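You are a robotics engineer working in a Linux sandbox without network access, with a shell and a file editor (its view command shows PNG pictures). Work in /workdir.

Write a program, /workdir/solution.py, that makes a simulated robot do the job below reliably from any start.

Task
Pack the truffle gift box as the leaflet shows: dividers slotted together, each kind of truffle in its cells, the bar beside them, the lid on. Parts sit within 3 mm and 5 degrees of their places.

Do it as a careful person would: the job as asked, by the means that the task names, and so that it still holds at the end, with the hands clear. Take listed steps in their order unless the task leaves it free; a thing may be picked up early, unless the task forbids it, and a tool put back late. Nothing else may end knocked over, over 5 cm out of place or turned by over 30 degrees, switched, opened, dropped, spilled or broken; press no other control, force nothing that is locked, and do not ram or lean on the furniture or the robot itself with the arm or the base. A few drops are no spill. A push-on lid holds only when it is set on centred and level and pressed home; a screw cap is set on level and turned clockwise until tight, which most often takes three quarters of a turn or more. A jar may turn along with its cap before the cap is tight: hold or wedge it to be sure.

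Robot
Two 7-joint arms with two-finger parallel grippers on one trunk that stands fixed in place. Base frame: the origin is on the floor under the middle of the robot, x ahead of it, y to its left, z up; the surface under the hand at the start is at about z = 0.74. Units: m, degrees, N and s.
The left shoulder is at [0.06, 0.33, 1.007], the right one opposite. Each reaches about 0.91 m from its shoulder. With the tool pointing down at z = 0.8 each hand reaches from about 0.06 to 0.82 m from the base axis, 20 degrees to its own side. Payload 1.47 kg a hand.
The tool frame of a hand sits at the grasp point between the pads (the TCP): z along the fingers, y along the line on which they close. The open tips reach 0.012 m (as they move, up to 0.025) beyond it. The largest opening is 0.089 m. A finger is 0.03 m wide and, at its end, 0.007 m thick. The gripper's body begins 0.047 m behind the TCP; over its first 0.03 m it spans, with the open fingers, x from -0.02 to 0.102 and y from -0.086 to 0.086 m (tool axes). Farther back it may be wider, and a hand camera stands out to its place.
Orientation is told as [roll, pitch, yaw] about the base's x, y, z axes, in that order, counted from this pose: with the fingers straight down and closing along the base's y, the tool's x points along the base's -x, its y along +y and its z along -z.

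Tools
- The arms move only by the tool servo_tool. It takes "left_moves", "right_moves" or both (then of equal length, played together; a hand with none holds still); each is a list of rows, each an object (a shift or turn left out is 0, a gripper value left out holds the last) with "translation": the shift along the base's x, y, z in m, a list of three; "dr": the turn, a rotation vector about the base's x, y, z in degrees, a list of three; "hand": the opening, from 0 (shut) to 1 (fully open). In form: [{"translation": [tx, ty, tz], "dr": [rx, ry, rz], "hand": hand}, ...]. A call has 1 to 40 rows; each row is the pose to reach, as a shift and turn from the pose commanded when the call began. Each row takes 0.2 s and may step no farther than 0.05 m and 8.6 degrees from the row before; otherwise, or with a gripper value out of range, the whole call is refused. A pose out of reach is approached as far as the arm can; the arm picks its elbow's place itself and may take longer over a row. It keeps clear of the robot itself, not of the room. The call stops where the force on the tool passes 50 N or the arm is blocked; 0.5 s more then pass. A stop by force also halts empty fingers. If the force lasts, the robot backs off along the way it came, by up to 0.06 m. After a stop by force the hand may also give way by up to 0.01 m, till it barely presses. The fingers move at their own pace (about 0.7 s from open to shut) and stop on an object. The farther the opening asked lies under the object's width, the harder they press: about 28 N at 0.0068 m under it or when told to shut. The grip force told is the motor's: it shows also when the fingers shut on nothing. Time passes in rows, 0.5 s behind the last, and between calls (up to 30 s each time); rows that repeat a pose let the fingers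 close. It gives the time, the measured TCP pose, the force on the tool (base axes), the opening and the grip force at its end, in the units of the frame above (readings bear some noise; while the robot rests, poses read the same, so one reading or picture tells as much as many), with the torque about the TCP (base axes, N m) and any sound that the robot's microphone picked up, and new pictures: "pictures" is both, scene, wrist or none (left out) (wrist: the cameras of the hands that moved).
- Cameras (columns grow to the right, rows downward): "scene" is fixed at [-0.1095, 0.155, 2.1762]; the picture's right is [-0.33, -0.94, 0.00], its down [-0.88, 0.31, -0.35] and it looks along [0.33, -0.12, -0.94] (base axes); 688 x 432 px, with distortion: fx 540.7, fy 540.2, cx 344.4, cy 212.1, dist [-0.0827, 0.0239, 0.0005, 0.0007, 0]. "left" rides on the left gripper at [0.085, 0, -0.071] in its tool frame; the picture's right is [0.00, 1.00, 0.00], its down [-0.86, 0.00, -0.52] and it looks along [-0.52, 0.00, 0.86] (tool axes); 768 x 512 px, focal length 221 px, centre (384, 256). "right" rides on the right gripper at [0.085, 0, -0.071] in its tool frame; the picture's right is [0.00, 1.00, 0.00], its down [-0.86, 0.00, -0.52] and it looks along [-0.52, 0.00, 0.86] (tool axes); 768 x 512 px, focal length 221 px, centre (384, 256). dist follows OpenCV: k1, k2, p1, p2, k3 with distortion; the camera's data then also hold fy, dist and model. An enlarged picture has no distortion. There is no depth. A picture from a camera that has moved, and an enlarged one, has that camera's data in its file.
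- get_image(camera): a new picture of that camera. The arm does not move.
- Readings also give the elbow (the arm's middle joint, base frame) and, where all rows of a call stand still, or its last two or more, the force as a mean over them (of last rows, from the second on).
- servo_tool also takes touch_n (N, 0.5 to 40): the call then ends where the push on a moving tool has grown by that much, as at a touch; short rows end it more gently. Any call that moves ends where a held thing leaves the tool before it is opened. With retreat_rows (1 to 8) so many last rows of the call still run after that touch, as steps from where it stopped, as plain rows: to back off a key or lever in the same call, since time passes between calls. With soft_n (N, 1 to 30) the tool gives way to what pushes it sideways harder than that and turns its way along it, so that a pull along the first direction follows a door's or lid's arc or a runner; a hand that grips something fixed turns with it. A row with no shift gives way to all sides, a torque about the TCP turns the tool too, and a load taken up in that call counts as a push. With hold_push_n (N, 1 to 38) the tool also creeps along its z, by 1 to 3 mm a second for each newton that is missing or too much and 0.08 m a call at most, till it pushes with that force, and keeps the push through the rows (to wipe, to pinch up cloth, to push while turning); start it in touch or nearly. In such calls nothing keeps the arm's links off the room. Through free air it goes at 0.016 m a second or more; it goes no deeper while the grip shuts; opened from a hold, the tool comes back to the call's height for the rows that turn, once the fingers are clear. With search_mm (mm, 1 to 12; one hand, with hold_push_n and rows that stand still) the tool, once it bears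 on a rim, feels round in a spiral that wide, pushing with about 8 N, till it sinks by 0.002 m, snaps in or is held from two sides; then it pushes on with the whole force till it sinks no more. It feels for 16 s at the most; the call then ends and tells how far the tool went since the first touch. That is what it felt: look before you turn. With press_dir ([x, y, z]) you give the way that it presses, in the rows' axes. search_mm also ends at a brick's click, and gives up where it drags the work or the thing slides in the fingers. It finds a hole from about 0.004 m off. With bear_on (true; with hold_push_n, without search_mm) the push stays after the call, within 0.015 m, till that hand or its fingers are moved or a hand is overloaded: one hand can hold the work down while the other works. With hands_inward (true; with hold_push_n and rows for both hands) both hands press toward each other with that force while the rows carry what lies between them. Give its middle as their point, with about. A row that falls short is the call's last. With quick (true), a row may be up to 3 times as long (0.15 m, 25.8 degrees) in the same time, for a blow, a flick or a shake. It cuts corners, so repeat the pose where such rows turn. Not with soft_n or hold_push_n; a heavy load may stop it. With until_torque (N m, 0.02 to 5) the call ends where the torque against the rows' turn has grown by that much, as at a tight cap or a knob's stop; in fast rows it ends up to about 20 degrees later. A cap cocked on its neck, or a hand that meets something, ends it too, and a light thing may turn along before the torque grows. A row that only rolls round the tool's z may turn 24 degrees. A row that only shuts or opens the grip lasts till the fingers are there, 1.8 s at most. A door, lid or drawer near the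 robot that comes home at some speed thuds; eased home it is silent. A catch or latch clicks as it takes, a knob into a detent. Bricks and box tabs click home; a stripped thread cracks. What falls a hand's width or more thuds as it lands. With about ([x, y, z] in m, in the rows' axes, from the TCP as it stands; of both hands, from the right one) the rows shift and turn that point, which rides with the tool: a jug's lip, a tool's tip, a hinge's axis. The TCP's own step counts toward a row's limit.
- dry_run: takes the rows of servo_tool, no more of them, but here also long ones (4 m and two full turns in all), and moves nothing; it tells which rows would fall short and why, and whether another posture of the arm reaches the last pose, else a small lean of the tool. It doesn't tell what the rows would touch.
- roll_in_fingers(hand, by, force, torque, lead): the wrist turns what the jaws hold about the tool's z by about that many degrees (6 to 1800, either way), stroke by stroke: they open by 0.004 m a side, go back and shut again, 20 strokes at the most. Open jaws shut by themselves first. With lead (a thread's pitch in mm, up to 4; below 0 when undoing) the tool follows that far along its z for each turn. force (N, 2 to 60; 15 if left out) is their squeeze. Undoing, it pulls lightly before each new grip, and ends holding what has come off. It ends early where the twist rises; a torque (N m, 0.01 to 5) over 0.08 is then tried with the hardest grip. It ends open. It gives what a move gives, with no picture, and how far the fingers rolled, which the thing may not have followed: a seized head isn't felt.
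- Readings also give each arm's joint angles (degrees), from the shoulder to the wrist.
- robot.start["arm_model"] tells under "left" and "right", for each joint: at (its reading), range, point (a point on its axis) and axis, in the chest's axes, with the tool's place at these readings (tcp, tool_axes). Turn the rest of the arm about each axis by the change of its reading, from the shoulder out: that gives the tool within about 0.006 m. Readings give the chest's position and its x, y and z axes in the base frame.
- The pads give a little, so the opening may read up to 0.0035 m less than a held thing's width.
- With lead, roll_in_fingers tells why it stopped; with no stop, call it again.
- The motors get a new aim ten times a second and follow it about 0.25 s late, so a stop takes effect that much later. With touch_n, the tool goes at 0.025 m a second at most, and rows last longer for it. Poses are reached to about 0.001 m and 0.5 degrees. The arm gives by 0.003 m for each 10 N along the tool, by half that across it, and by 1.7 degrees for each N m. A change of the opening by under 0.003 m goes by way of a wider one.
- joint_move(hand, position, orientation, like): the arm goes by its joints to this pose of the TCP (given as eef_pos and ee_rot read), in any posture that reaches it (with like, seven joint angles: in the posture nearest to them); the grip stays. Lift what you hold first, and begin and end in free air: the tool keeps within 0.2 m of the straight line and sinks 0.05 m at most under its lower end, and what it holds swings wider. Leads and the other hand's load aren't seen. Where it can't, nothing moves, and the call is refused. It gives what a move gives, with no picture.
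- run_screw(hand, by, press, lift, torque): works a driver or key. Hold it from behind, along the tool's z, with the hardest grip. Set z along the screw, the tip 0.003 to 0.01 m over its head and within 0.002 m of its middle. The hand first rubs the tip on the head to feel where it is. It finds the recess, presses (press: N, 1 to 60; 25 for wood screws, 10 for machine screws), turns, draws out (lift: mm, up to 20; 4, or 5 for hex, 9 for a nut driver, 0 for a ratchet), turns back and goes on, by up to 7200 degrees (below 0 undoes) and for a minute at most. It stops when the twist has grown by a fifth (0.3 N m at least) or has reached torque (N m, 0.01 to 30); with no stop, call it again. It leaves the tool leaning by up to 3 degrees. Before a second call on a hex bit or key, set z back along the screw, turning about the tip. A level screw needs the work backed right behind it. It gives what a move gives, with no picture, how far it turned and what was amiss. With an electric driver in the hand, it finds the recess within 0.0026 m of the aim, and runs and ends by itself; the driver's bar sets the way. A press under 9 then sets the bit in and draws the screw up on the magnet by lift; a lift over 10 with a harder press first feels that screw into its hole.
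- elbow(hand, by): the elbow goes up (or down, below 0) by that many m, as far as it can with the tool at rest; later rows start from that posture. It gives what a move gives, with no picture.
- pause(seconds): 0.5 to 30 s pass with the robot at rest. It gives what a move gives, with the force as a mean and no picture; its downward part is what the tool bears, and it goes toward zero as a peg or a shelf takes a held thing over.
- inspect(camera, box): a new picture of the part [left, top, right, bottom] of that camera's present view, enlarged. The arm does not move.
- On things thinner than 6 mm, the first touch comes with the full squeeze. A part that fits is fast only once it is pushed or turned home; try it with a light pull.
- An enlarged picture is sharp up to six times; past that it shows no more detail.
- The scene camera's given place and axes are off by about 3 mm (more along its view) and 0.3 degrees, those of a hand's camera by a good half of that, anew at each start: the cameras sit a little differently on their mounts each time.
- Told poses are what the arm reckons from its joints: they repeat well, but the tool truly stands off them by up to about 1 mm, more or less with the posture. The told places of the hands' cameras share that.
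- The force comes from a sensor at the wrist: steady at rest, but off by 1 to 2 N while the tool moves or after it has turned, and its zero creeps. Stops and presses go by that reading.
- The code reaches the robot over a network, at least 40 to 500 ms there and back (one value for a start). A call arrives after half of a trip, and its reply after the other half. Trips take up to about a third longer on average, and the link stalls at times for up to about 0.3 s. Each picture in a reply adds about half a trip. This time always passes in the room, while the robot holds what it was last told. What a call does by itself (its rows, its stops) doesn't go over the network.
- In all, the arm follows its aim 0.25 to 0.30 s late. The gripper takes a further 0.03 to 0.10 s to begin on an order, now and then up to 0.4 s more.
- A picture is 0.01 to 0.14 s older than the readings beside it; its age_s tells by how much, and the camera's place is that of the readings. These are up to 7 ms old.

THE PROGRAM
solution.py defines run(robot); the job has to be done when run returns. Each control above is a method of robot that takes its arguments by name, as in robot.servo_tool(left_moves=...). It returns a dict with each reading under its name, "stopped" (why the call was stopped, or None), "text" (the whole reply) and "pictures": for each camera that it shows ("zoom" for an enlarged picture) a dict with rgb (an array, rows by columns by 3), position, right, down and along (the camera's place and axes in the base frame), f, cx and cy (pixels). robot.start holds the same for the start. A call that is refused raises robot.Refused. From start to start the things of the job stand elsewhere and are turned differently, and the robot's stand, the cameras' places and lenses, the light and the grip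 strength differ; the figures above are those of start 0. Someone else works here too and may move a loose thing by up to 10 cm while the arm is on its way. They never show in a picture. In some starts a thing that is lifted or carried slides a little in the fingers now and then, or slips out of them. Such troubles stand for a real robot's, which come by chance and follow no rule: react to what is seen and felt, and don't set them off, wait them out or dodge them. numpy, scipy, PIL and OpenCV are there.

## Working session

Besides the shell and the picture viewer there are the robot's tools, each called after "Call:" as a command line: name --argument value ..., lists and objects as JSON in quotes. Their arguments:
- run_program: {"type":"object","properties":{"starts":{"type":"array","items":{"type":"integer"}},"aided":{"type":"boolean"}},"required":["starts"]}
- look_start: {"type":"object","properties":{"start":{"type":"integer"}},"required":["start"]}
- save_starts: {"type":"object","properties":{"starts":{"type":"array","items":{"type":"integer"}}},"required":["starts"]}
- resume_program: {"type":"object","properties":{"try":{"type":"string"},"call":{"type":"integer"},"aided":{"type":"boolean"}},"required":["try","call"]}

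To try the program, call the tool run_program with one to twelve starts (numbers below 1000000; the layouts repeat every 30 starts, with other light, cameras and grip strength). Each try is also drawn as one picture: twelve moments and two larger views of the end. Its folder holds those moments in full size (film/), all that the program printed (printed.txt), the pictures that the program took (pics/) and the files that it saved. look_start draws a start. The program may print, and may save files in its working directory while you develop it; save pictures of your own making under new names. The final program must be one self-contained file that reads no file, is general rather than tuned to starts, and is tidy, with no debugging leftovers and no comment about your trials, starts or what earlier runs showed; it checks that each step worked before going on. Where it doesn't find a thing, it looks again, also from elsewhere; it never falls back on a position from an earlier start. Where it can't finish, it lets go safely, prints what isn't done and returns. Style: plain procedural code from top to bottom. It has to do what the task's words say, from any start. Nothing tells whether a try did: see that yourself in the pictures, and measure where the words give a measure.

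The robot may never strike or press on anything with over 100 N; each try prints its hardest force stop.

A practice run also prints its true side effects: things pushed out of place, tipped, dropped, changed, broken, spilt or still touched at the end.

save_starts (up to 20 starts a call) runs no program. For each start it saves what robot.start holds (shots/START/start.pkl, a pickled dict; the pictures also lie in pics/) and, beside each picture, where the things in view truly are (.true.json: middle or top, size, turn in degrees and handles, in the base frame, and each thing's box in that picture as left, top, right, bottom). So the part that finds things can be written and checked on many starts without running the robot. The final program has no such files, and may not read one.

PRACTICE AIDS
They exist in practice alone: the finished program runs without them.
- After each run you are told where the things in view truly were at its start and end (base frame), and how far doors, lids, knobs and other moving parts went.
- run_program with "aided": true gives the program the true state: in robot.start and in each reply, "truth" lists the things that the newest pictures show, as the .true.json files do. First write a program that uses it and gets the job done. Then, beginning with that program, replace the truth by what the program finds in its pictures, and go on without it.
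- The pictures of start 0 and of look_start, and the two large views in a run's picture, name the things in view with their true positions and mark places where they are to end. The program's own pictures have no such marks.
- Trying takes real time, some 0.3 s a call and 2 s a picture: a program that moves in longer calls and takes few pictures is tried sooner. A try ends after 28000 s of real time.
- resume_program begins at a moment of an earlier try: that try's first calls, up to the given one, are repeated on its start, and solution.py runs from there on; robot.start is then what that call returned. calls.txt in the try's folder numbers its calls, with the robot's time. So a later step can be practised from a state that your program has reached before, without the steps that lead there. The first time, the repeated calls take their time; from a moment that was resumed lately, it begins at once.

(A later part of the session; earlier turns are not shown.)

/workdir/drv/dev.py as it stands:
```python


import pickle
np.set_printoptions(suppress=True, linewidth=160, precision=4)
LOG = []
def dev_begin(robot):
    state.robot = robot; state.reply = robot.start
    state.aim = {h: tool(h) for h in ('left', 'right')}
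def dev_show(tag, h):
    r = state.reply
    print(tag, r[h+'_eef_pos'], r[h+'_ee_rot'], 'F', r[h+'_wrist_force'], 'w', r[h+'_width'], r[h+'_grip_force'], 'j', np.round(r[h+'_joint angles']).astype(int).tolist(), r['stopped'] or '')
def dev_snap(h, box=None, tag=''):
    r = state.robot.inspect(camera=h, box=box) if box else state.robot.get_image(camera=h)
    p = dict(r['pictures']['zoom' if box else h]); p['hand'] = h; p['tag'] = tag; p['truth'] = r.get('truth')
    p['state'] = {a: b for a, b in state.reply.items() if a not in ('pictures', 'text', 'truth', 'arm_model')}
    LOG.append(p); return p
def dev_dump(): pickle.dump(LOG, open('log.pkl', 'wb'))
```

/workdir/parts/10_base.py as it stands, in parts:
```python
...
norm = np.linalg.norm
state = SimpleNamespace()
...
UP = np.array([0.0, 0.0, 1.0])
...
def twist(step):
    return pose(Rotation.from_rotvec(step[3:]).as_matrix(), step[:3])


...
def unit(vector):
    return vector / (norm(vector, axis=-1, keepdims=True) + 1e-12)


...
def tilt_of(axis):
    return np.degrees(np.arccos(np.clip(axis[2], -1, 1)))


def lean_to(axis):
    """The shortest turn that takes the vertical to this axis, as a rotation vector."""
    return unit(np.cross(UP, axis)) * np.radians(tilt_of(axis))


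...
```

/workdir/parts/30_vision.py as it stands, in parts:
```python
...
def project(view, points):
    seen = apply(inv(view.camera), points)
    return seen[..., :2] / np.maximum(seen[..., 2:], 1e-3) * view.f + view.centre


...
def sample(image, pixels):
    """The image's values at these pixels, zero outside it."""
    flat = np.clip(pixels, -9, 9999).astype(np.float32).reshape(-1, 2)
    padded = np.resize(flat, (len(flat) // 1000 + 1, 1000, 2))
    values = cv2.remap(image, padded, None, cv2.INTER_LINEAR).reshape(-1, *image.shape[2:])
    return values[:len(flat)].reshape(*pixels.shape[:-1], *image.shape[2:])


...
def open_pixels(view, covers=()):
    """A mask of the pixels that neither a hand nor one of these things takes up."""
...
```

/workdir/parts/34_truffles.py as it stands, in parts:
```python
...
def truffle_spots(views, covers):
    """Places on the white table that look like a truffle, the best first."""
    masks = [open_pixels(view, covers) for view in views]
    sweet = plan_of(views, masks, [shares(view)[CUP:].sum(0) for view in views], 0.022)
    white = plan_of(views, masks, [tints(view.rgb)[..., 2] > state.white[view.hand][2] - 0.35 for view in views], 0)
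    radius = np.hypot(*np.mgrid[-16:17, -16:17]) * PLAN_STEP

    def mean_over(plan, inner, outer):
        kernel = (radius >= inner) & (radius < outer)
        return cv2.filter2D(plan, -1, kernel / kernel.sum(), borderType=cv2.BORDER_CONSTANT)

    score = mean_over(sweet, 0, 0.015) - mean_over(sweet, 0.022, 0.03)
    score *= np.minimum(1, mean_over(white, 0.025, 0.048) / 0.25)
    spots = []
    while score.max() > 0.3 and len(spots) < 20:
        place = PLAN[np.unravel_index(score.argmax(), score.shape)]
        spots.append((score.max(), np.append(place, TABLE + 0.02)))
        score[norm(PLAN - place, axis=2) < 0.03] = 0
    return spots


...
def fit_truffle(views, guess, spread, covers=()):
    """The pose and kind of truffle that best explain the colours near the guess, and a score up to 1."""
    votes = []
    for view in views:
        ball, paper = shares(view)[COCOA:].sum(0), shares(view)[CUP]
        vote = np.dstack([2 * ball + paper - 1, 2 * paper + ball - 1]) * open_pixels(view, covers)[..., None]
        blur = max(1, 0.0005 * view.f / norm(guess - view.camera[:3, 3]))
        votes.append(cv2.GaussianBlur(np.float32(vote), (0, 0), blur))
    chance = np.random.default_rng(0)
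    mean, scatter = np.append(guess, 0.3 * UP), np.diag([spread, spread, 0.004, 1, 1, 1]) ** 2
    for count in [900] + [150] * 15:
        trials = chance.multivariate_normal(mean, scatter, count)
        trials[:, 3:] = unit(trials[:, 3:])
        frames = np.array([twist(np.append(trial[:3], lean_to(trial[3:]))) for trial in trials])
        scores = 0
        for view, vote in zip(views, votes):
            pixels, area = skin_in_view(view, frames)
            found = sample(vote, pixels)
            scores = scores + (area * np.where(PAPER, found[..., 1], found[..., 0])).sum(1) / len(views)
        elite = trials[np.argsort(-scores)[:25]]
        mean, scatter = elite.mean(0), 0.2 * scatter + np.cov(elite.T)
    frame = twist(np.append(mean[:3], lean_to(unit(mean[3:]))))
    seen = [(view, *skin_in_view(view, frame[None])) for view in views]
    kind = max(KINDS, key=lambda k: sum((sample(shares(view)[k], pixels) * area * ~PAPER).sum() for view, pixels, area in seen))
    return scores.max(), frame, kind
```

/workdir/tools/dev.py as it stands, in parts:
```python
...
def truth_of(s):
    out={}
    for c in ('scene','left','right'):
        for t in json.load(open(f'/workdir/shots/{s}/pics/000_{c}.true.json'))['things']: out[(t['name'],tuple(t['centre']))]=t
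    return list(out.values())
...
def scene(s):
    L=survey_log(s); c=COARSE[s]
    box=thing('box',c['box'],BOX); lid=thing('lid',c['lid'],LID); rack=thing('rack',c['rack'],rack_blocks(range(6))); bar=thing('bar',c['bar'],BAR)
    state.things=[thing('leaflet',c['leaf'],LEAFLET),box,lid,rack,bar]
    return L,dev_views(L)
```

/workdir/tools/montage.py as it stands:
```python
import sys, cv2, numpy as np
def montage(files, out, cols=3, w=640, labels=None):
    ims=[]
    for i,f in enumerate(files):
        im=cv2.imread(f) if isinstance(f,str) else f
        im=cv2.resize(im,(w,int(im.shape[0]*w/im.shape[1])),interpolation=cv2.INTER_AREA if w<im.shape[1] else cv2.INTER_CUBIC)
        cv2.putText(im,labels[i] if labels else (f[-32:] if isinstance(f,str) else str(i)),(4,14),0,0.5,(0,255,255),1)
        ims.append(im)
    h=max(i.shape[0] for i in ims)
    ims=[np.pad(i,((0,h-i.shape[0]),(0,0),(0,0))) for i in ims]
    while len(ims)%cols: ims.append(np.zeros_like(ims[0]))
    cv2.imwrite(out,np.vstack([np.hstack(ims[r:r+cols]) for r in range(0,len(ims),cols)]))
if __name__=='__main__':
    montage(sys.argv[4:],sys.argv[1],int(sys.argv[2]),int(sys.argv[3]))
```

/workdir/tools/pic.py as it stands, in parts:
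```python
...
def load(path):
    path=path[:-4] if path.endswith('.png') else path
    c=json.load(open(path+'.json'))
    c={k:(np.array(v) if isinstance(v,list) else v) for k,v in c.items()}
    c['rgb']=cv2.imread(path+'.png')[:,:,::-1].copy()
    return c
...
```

```bash
cd /workdir && python3 - <<'E'
s=open('parts/34_truffles.py').read()
s=s.replace("score *= np.minimum(1, mean_over(white, 0.025, 0.048) / 0.25)","score *= np.minimum(1, mean_over(white, 0.025, 0.048) / 0.55) ** 2")
s=s.replace("""        frames = np.array([twist(np.append(trial[:3], lean_to(trial[3:]))) for trial in trials])
""","""        frames = np.tile(np.eye(4), (count, 1, 1))
        frames[:, :3, :3], frames[:, :3, 3] = Rotation.from_rotvec(lean_to(trials[:, 3:])).as_matrix(), trials[:, :3]
""")
open('parts/34_truffles.py','w').write(s)
s=open('parts/10_base.py').read()
s=s.replace("return np.degrees(np.arccos(np.clip(axis[2], -1, 1)))","return np.degrees(np.arccos(np.clip(axis[..., 2], -1, 1)))")
s=s.replace("return unit(np.cross(UP, axis)) * np.radians(tilt_of(axis))","return unit(np.cross(UP, axis)) * np.radians(tilt_of(axis))[..., None]")
open('parts/10_base.py','w').write(s)
E
cat > tools/t_truf.py <<'E'
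exec(open('tools/dev.py').read())
for s in (map(int,sys.argv[1:]) if sys.argv[1:] else range(30)):
    t0=time.time(); L,V=scene(s); T=truth_of(s); txt='%2d'%s
    T=[t for t in T if 'truffle' in t['name']]; tr=np.array([t['centre'] for t in T])
    for i,(q,p) in enumerate(truffle_spots(V[:5],state.things)):
        e=norm(tr[:,:2]-p[:2],axis=1)*1000; t=T[e.argmin()]; e=e.min()
        W=[v for v in V[:5] if sample(open_pixels(v,state.things),project(v,p[None]))[0]>0.5]
        if i>9 and W:
            w,f,k=fit_truffle(W,p,0.005,state.things)
            txt+=' %.2f/%.2f'%(q,w)+('(%s %.0f/%.0f)'%('' if KINDS[k] in t['name'] else 'WRONG',tilt_of(f[:3,2]),t['tilt']) if e<25 else '(%s %.2f %.2f)'%(KINDS[k][:5],*p[:2]))+(' |' if i==11 else '')
    print(txt,'t%.1f'%(time.time()-t0),flush=True)
E
python3 tools/t_truf.py 0 2 4 6 8 10 11 13 > /tmp/o1 & python3 tools/t_truf.py 14 17 20 22 23 25 26 29; wait; cat /tmp/o1
```

```text
14 0.80/0.37( 19/0) 0.63/0.79( 9/0) | 0.56/0.59(cocon 0.26 0.08) 0.51/0.23(cocon 0.26 -0.02) 0.39/0.52(cocon 0.23 0.04) 0.35/0.64(cocon 0.24 0.38) 0.34/0.64(cocon 0.26 0.40) 0.33/-0.33(cocon 0.24 0.30) 0.33/0.19(cocon 0.23 -0.02) t18.1
17 0.64/0.67(raspb 0.37 -0.45) 0.60/0.72(raspb 0.48 -0.44) | 0.50/0.71(cocon 0.26 0.07) 0.41/0.71(cocon 0.23 0.05) 0.37/0.43(cocon 0.23 0.02) 0.37/0.70(cocon 0.23 0.36) 0.36/0.59(cocon 0.26 0.43) 0.34/0.21(cocon 0.25 -0.22) t17.0
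20 0.66/0.44( 4/0) 0.66/0.73(raspb 0.62 -0.32) | 0.55/0.25(cocon 0.23 -0.02) 0.55/0.45(cocon 0.35 0.55) 0.41/0.53(cocon 0.29 -0.02) 0.41/0.67(cocon 0.23 0.04) 0.36/0.67(cocon 0.23 0.38) 0.36/0.37(cocon 0.31 0.55) 0.36/0.34(cocon 0.35 0.47) 0.34/0.67(cocon 0.23 0.41) t18.6
22 0.75/0.27( 15/0) 0.75/0.29( 16/0) | 0.55/0.46(cocon 0.23 -0.02) 0.51/0.23(cocon 0.20 0.48) 0.40/0.63(cocon 0.23 0.01) 0.39/0.65(cocon 0.23 0.37) 0.33/0.61(cocon 0.24 0.42) 0.33/0.69(cocon 0.23 0.06) 0.31/0.50(cocon 0.39 -0.25) 0.31/-0.29(cocon 0.24 0.31) t20.5
23 0.59/0.30(cocon 0.25 0.59) 0.59/0.86(raspb 0.39 -0.35) | 0.50/0.71(cocon 0.26 -0.02) 0.49/0.25( 83/0) 0.47/0.67(cocon 0.26 0.08) 0.41/0.50(cocon 0.25 -0.21) 0.41/0.66(cocon 0.26 0.42) 0.32/0.66(cocon 0.26 0.39) t16.6
25 0.77/0.44( 8/17) 0.76/0.81( 11/0) | 0.52/0.70(cocon 0.23 0.06) 0.50/0.70(cocon 0.25 0.07) 0.36/0.59(cocon 0.25 0.43) 0.33/0.56(cocon 0.22 0.03) 0.31/0.17(cocon 0.92 0.42) t15.1
26 0.67/0.42( 20/0) 0.64/0.73(raspb 0.48 -0.40) | 0.54/0.49(cocon 0.29 -0.02) 0.48/0.66(cocon 0.29 0.08) 0.43/0.62(cocon 0.23 0.04) 0.41/0.07(cocon 0.23 -0.02) 0.35/0.56(cocon 0.23 0.40) 0.34/0.41(cocon 0.93 0.42) 0.32/-0.37(cocon 0.30 0.55) 0.32/0.41(cocon 0.91 0.46) t18.2
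29 0.72/0.72(raspb 0.48 -0.40) 0.61/0.28( 15/17) | 0.52/0.58(cocon 0.29 0.08) 0.51/0.44(cocon 0.29 -0.02) 0.38/0.54(cocon 0.23 0.04) 0.37/-0.25(cocon 0.30 0.55) 0.36/0.07(cocon 0.23 -0.02) 0.35/0.14(cocon 0.93 0.42) 0.34/0.36(cocon 0.30 0.15) 0.33/0.37(cocon 0.26 -0.02) t17.6
 0 0.81/0.39( 16/0) 0.74/0.57( 9/0) | t10.8
 2 0.77/0.32( 18/0) 0.77/0.31( 20/0) | 0.49/0.24(cocon 0.35 0.50) 0.37/0.31(cocon 0.35 0.44) 0.34/0.54(cocon 0.67 -0.48) 0.31/0.69(cocon 0.22 -0.50) 0.31/0.28(cocon 0.35 0.47) 0.31/0.48(cocon 0.23 0.42) 0.30/-0.23(cocon 0.30 0.51) t18.8
 4 0.79/0.39( 18/0) 0.76/0.51( 12/0) | 0.39/0.56(cocon 0.25 -0.09) 0.34/0.70(cocon 0.23 0.01) 0.34/-0.06(cocon 0.23 0.29) 0.34/0.67(cocon 0.26 0.37) 0.33/0.58(cocon 0.26 0.42) 0.31/0.66(cocon 0.23 0.35) t17.8
 6 0.60/0.74(raspb 0.41 -0.45) 0.57/0.70(raspb 0.59 -0.45) | 0.47/0.45(cocon 0.30 0.08) 0.38/0.48(cocon 0.30 -0.05) 0.35/0.03(cocon 0.46 0.28) 0.34/0.27(cocon 0.30 0.42) 0.33/0.16(cocon 0.90 0.45) 0.33/0.17(cocon 0.30 -0.20) 0.31/0.74(cocon 0.20 -0.48) 0.31/-0.15(cocon 0.30 -0.43) t19.8
 8 0.76/0.73(raspb 0.42 -0.30) 0.74/0.61( 70/74) | 0.39/0.57(cocon 0.30 0.41) 0.39/0.58(cocon 0.30 0.62) 0.38/-0.13(cocon 0.71 -0.33) 0.37/0.54(cocon 0.25 0.57) 0.36/0.56(cocon 0.30 0.57) 0.36/0.38(cocon 0.30 0.08) 0.35/0.54(cocon 0.23 0.42) 0.31/0.56(cocon 0.29 -0.06) t20.1
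10 0.80/0.39( 24/0) 0.79/0.37( 18/0) | 0.53/0.69(cocon 0.26 0.07) 0.42/0.69(cocon 0.23 0.06) 0.40/0.64(cocon 0.65 -0.49) 0.38/0.38(cocon 0.23 0.03) 0.36/0.40(cocon 0.93 0.42) 0.35/0.19(cocon 0.95 0.38) 0.33/0.43(cocon 0.91 0.47) 0.32/0.42(cocon 0.26 0.43) t18.5
11 0.79/0.81(raspb 0.33 -0.27) 0.71/0.48( 9/0) | 0.57/0.55(cocon 0.25 0.59) 0.55/0.59(cocon 0.26 0.07) 0.50/0.54(cocon 0.24 -0.01) 0.49/0.30(cocon 0.26 0.63) 0.41/0.60(cocon 0.23 0.06) 0.39/0.69(cocon 0.26 0.44) 0.34/0.66(cocon 0.26 0.39) t16.9
13 0.76/0.72(raspb 0.44 -0.34) 0.58/0.72(raspb 0.59 -0.36) | 0.51/0.53(cocon 0.29 -0.01) 0.49/0.36(cocon 0.23 -0.02) 0.45/0.64(cocon 0.23 0.06) 0.45/0.51(cocon 0.26 -0.02) 0.43/0.48(cocon 0.25 0.59) 0.41/0.50(cocon 0.30 0.60) 0.38/0.68(cocon 0.23 0.42) 0.38/0.50(cocon 0.30 -0.19) t19.0
```

```bash
cd /workdir && python3 - <<'E'
import pickle,numpy as np
np.set_printoptions(suppress=True,precision=4,linewidth=150)
s=pickle.load(open('shots/0/start.pkl','rb'))
m=s['arm_model']['left']
print(m.keys() if isinstance(m,dict) else type(m))
print(m)
print([k for k in s])
for st in (3,21): 
    s=pickle.load(open(f'shots/{st}/start.pkl','rb')); print(s['chest position'],s['chest axes'])
E
grep -h -i -A3 "short\b\|out of reach" runs/00[4-8]_start0/printed.txt | head -30
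```

```text
dict_keys(['at', 'range', 'point', 'axis', 'slides', 'tcp', 'tool_axes'])
{'at': [94.79, -25.66, -69.85, 118.04, -25.26, 73.01, -145.19], 'range': [[-175.0, 175.0], [-116.0, 118.0], [-175.0, 175.0], [-3.0, 181.0], [-175.0, 175.0], [-95.0, 178.0], [-175.0, 175.0]], 'point': [[0.06, 0.33, 0.0], [0.06, 0.33, 0.0], [0.0706, 0.4564, 0.2641], [0.1183, 0.4361, 0.2719], [0.4231, 0.2647, 0.239], [0.4231, 0.2647, 0.239], [0.4856, 0.2215, 0.142]], 'axis': [[0.0, 0.0, -1.0], [0.9965, -0.0835, 0.0], [-0.0361, -0.4315, -0.9014], [0.4139, 0.8145, -0.4065], [-0.7858, 0.5451, 0.2921], [0.5704, 0.8213, 0.0019], [-0.0012, -0.0015, 1.0]], 'slides': [False, False, False, False, False, False, False], 'tcp': [0.4858, 0.2217, -0.0078], 'tool_axes': [[-1.0, -0.0005, -0.0012], [-0.0005, 1.0, 0.0015], [0.0012, 0.0015, -1.0]]}
['stopped', 'text', 'time', 'left_eef_pos', 'left_ee_rot', 'left_wrist_force', 'left_ft_torque', 'left_width', 'left_grip_force', 'left_joint angles', 'left_elbow', 'right_eef_pos', 'right_ee_rot', 'right_wrist_force', 'right_ft_torque', 'right_width', 'right_grip_force', 'right_joint angles', 'right_elbow', 'chest position', 'chest axes', 'pictures', 'arm_model']
[-0.0, -0.0001, 1.0069] [[1.0, 0.0004, 0.0], [-0.0004, 1.0, 0.0], [0.0, 0.0, 1.0]]
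[0.0, 0.0001, 1.007] [[1.0, 0.0004, 0.0], [-0.0004, 1.0, 0.0], [0.0, 0.0, 1.0]]
[{"name": "gift box", "centre": [0.428, 0.042, 0.753], "size": [0.246, 0.162, 0.027], "yaw": -92.0, "tilt": 0, "foot_top_z": [0.74, 0.767]}, {"name": "short card divider", "centre": [0.529, 0.298, 0.755], "size": [0.142, 0.003, 0.02], "yaw": -71.0, "tilt": 0, "foot_top_z": [0.745, 0.765]}, {"name": "short card divider", "centre": [0.56, 0.308, 0.755], "size": [0.142, 0.003, 0.02], "yaw": -71.0, "tilt": 0, "foot_top_z": [0.745, 0.765]}, {"name": "short card divider", "centre": [0.591, 0.319, 0.755], "size": [0.142, 0.003, 0.02], "yaw": -71.0, "tilt": 0, "foot_top_z": [0.745, 0.765]}, {"name": "short card divider", "centre": [0.623, 0.329, 0.755], "size": [0.142, 0.003, 0.02], "yaw": -71.0, "tilt": 0, "foot_top_z": [0.745, 0.765]}, {"name": "long card divider", "centre": [0.654, 0.339, 0.755], "size": [0.201, 0.003, 0.02], "yaw": -71.0, "tilt": 0, "foot_top_z": [0.745, 0.765]}, {"name": "long card divider", "centre": [0.685, 0.349, 0.755], "size": [0.201, 0.003, 0.02], "yaw": -71.0, "tilt": 0, "foot_top_z": [0.745, 0.765]}, {"name": "cocoa truffle", "centre": [0.303, -0.117, 0.756], "size": [0.033, 0.033, 0.033], "yaw": 0.0, "tilt": 0, "foot_top_z": [0.74, 0.773]}, {"name": "cocoa truffle", "centre": [0.407, -0.174, 0.762], "size": [0.033, 0.033, 0.033], "yaw": 47.0, "tilt": 0, "foot_top_z": [0.746, 0.779]}, {"name": "cocoa truffle", "centre": [0.475, -0.153, 0.762], "size": [0.033, 0.033, 0.033], "yaw": 3.0, "tilt": 0, "foot_top_z": [0.746, 0.779]}, {"name": "coconut truffle", "centre": [0.276, -0.238, 0.756], "size": [0.033, 0.033, 0.033], "yaw": -112.0, "tilt": 0, "foot_top_z": [0.74, 0.773]}, {"name": "coconut truffle", "centre": [0.397, -0.263, 0.762], "size": [0.033, 0.033, 0.033], "yaw":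 150.0, "tilt": 0, "foot_top_z": [0.746, 0.779]}, {"name": "coconut truffle", "centre": [0.47, -0.237, 0.762], "size": [0.033, 0.033, 0.033], "yaw": 22.0, "tilt": 0, "foot_top_z": [0.746, 0.779]}, {"name": "pistachio truffle", "centre": [0.295, -0.357, 0.76], "size": [0.033, 0.033, 0.033], "yaw": 22.0, "tilt": 19, "foot_top_z": [0.737, 0.782]}, {"name": "pistachio truffle", "centre": [0.405, -0.317, 0.762], "size": [0.033, 0.033, 0.033], "yaw": -90.0, "tilt": 0, "foot_top_z": [0.746, 0.779]}, {"name": "pistachio truffle", "centre": [0.469, -0.317, 0.762], "size": [0.033, 0.033, 0.033], "yaw": -90.0, "tilt": 0, "foot_top_z": [0.746, 0.779]}]
left [0.45 0.4  1.  ] -> [0.4499, 0.3999, 1.0002] [0.0, -0.1, 0.1] [0.3, -0.1, -0.2] 0.0888 None
right [0.4  0.03 1.05] -> [0.3998, 0.0303, 1.0503] [-0.1, -24.8, 0.2] [0.4, -0.1, -0.3] 0.0888 None
time: 4.2
--
[{"name": "gift box", "centre": [0.428, 0.042, 0.753], "size": [0.246, 0.162, 0.027], "yaw": -92.0, "tilt": 0, "foot_top_z": [0.74, 0.767]}, {"name": "short card divider", "centre": [0.529, 0.298, 0.755], "size": [0.142, 0.003, 0.02], "yaw": -71.0, "tilt": 0, "foot_top_z": [0.745, 0.765]}, {"name": "short card divider", "centre": [0.56, 0.308, 0.755], "size": [0.142, 0.003, 0.02], "yaw": -71.0, "tilt": 0, "foot_top_z": [0.745, 0.765]}, {"name": "short card divider", "centre": [0.591, 0.319, 0.755], "size": [0.142, 0.003, 0.02], "yaw": -71.0, "tilt": 0, "foot_top_z": [0.745, 0.765]}, {"name": "short card divider", "centre": [0.623, 0.329, 0.755], "size": [0.142, 0.003, 0.02], "yaw": -71.0, "tilt": 0, "foot_top_z": [0.745, 0.765]}, {"name": "long card divider", "centre": [0.654, 0.339, 0.755], "size": [0.201, 0.003, 0.02], "yaw": -71.0, "tilt": 0, "foot_top_z": [0.745, 0.765]}, {"name": "long card divider", "centre": [0.685, 0.349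, 0.755], "size": [0.201, 0.003, 0.02], "yaw": -71.0, "tilt": 0, "foot_top_z": [0.745, 0.765]}, {"name": "cocoa truffle", "centre": [0.303, -0.117, 0.756], "size": [0.033, 0.033, 0.033], "yaw": 0.0, "tilt": 0, "foot_top_z": [0.74, 0.773]}, {"name": "cocoa truffle", "centre": [0.407, -0.174, 0.762], "size": [0.033, 0.033, 0.033], "yaw": 47.0, "tilt": 0, "foot_top_z": [0.746, 0.779]}, {"name": "cocoa truffle", "centre": [0.475, -0.153, 0.762], "size": [0.033, 0.033, 0.033], "yaw": 3.0, "tilt": 0, "foot_top_z": [0.746, 0.779]}, {"name": "coconut truffle", "centre": [0.276, -0.238, 0.756], "size": [0.033, 0.033, 0.033], "yaw": -112.0, "tilt": 0, "foot_top_z": [0.74, 0.773]}, {"name": "coconut truffle", "centre": [0.397, -0.263, 0.762], "size": [0.033, 0.033, 0.033], "yaw": 150.0, "tilt": 0, "foot_top_z": [0.746, 0.779]}, {"name": "coconut truffle", "centre": [0.47, -0.237, 0.762], "size": [0.033, 0.033, 0.033], "yaw": 22.0, "tilt": 0, "foot_top_z": [0.746, 0.779]}, {"name": "pistachio truffle", "centre": [0.295, -0.357, 0.76], "size": [0.033, 0.033, 0.033], "yaw": 22.0, "tilt": 19, "foot_top_z": [0.737, 0.782]}, {"name": "pistachio truffle", "centre": [0.405, -0.317, 0.762], "size": [0.033, 0.033, 0.033], "yaw": -90.0, "tilt": 0, "foot_top_z": [0.746, 0.779]}, {"name": "pistachio truffle", "centre": [0.469, -0.317, 0.762], "size": [0.033, 0.033, 0.033], "yaw": -90.0, "tilt": 0, "foot_top_z": [0.746, 0.779]}]
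left [0.62 0.33 0.88] -> [0.6205, 0.3303, 0.8799] [-0.2, 0.1, 0.0] [0.1, 0.1, -0.2] 0.0888 None
left [0.38 0.33 0.9 ] -> [0.38, 0.3301, 0.9002] [0.1, -0.1, 0.1] [-0.1, 0.3, 0.1] 0.0888 None
[{"name": "gift box", "centre": [0.428, 0.042, 0.753], "size": [0.246, 0.162, 0.027], "yaw": -92.0, "tilt": 0, "foot_top_z": [0.74, 0.767]}, {"name": "short card divider", "centre": [0.529, 0.298, 0.755], "size": [0.142, 0.003, 0.02], "yaw": -71.0, "tilt": 0, "foot_top_z": [0.745, 0.765]}, {"name": "short card divider", "centre": [0.56, 0.308, 0.755], "size": [0.142, 0.003, 0.02], "yaw": -71.0, "tilt": 0, "foot_top_z": [0.745, 0.765]}, {"name": "short card divider", "centre": [0.591, 0.319, 0.755], "size": [0.142, 0.003, 0.02], "yaw": -71.0, "tilt": 0, "foot_top_z": [0.745, 0.765]}, {"name": "short card divider", "centre": [0.623, 0.329, 0.755], "size": [0.142, 0.003, 0.02], "yaw": -71.0, "tilt": 0, "foot_top_z": [0.745, 0.765]}, {"name": "long card divider", "centre": [0.654, 0.339, 0.755], "size": [0.201, 0.003, 0.02], "yaw": -71.0, "tilt": 0, "foot_top_z": [0.745, 0.765]}, {"name": "long card divider", "centre": [0.685, 0.349, 0.755], "size": [0.201, 0.003, 0.02], "yaw": -71.0, "tilt": 0, "foot_top_z": [0.745, 0.765]}, {"name": "cocoa truffle", "centre": [0.303, -0.117, 0.756], "size": [0.033, 0.033, 0.033], "yaw": 0.0, "tilt": 0, "foot_top_z": [0.74, 0.773]}, {"name": "cocoa truffle", "centre": [0.407, -0.174, 0.762], "size": [0.033, 0.033, 0.033], "yaw": 47.0, "tilt": 0, "foot_top_z": [0.746, 0.779]}, {"name": "cocoa truffle", "centre": [0.475, -0.153, 0.762], "size": [0.033, 0.033, 0.033], "yaw": 3.0, "tilt": 0, "foot_top_z": [0.746, 0.779]}, {"name": "coconut truffle", "centre": [0.276, -0.238, 0.756], "size": [0.033, 0.033, 0.033], "yaw": -112.0, "tilt": 0, "foot_top_z": [0.74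, 0.773]}, {"name": "coconut truffle", "centre": [0.397, -0.263, 0.762], "size": [0.033, 0.033, 0.033], "yaw": 150.0, "tilt": 0, "foot_top_z": [0.746, 0.779]}, {"name": "coconut truffle", "centre": [0.47, -0.237, 0.762], "size": [0.033, 0.033, 0.033], "yaw": 22.0, "tilt": 0, "foot_top_z": [0.746, 0.779]}, {"name": "pistachio truffle", "centre": [0.295, -0.357, 0.76], "size": [0.033, 0.033, 0.033], "yaw": 22.0, "tilt": 19, "foot_top_z": [0.737, 0.782]}, {"name": "pistachio truffle", "centre": [0.405, -0.317, 0.762], "size": [0.033, 0.033, 0.033], "yaw": -90.0, "tilt": 0, "foot_top_z": [0.746, 0.779]}, {"name": "pistachio truffle", "centre": [0.469, -0.317, 0.762], "size": [0.033, 0.033, 0.033], "yaw": -90.0, "tilt": 0, "foot_top_z": [0.746, 0.779]}]
--
0.75 0 left hand would fall short: row 1 (row 1: joint 7 at its end (1 is at the shoulder); short by 0.248 m and 58.0 degrees; another posture of the arm reaches the last pose)
0.75 10 left hand would fall short: row 1 (row 1: joint 7 at its end (1 is at the shoulder); short by 0.245 m and 57.0 degrees; another posture of the arm reaches the last pose)
0.75 20 left hand would fall short: row 1 (row 1: joint 7 at its end (1 is at the shoulder); short by 0.24 m and 57.0 degrees; another posture of the arm reaches the last pose)
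0.75 25 left hand would fall short: row 1 (row 1: joint 7 at its end (1 is at the shoulder); short by 0.237 m and 58.0 degrees; another posture of the arm reaches the last pose)
0.8 0 left hand would fall short: row 1 (row 1: joint 7 at its end (1 is at the shoulder); short by 0.279 m and 59.0 degrees; no clear posture reaches the last pose from here; it does with the tool turned by [21.0, -21.0, 0.0] degrees about the base axes)
0.8 10 left hand would fall short: row 1 (row 1: joint 7 at its end (1 is at the shoulder); short by 0.275 m and 59.0 degrees; another posture of the arm reaches the last pose)
0.8 20 left hand would fall short: row 1 (row 1: joint 7 at its end (1 is at the shoulder); short by 0.27 m and 59.0 degrees; another posture of the arm reaches the last pose)
0.8 25 left hand would fall short: row 1 (row 1: joint 7 at its end (1 is at the shoulder); short by 0.268 m and 59.0 degrees; another posture of the arm reaches the last pose)
0.85 0 left hand would fall short: row 1 (row 1: joint 7 at its end (1 is at the shoulder); short by 0.312 m and 60.0 degrees; no clear posture reaches the last pose from here)
0.85 10 left hand would fall short: row 1 (row 1: joint 7 at its end (1 is at the shoulder); short by 0.308 m and 61.0 degrees; no clear posture reaches the last pose from here; it does with the tool turned by [0.0, -30.0, 0.0] degrees about the base axes)
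0.85 20 left hand would fall short: row 1 (row 1: joint 7 at its end (1 is at the shoulder); short by 0.304 m and 59.0 degrees; another posture of the arm reaches the last pose)
0.85 25 left hand would fall short: row 1 (row 1: joint 7 at its end (1 is at the shoulder); short by 0.297 m and 60.0 degrees; another posture of the arm reaches the last pose)
{'stopped': None, 'text': 'left hand would fall short: row 1 (row 1: joint 7 at its end (1 is at the shoulder); short by 0.297 m and 60.0 degrees; another posture of the arm reaches the last pose)', 'left hand would fall short': 'row 1 (row 1: joint 7 at its end (1 is at the shoulder); short by 0.297 m and 60.0 degrees; another posture of the arm reaches the last pose)', 'pictures': {}}
right [0.515 0.04  0.93 ] -> [0.5151, 0.0389, 0.9295] [0.0, -0.1, -0.2] [-0.2, -0.1, 0.1] 0.0888 None
right [0.43 0.04 0.85] -> [0.4293, 0.0406, 0.8504] [0.0, -0.2, -0.2] [-0.3, -0.2, 0.2] 0.0888 None
right [ 0.43 -0.2   0.9 ] -> [0.4304, -0.2004, 0.9] [0.0, 0.2, 0.3] [-0.1, 0.0, 0.3] 0.0888 None
--
left hand would fall short: row 2 (row 2: the arm is stretched; short by 0.172 m and 0.0 degrees; no clear posture reaches the last pose from here)
l [0.4193, 0.1196, 0.8694] [0.0, 0.1, -90.2] F [-0.5, 0.0, -0.8] w 0.0888 0.1 j [17, -2, 13, 137, 1, 45, 120] 
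r [0.42, -0.1204, 0.9502] [0.6, -62.0, 89.6] F [-3.0, -2.1, 0.5] w 0.0888 0.1 j [24, -8, -20, 144, 70, 66, 49] 
```

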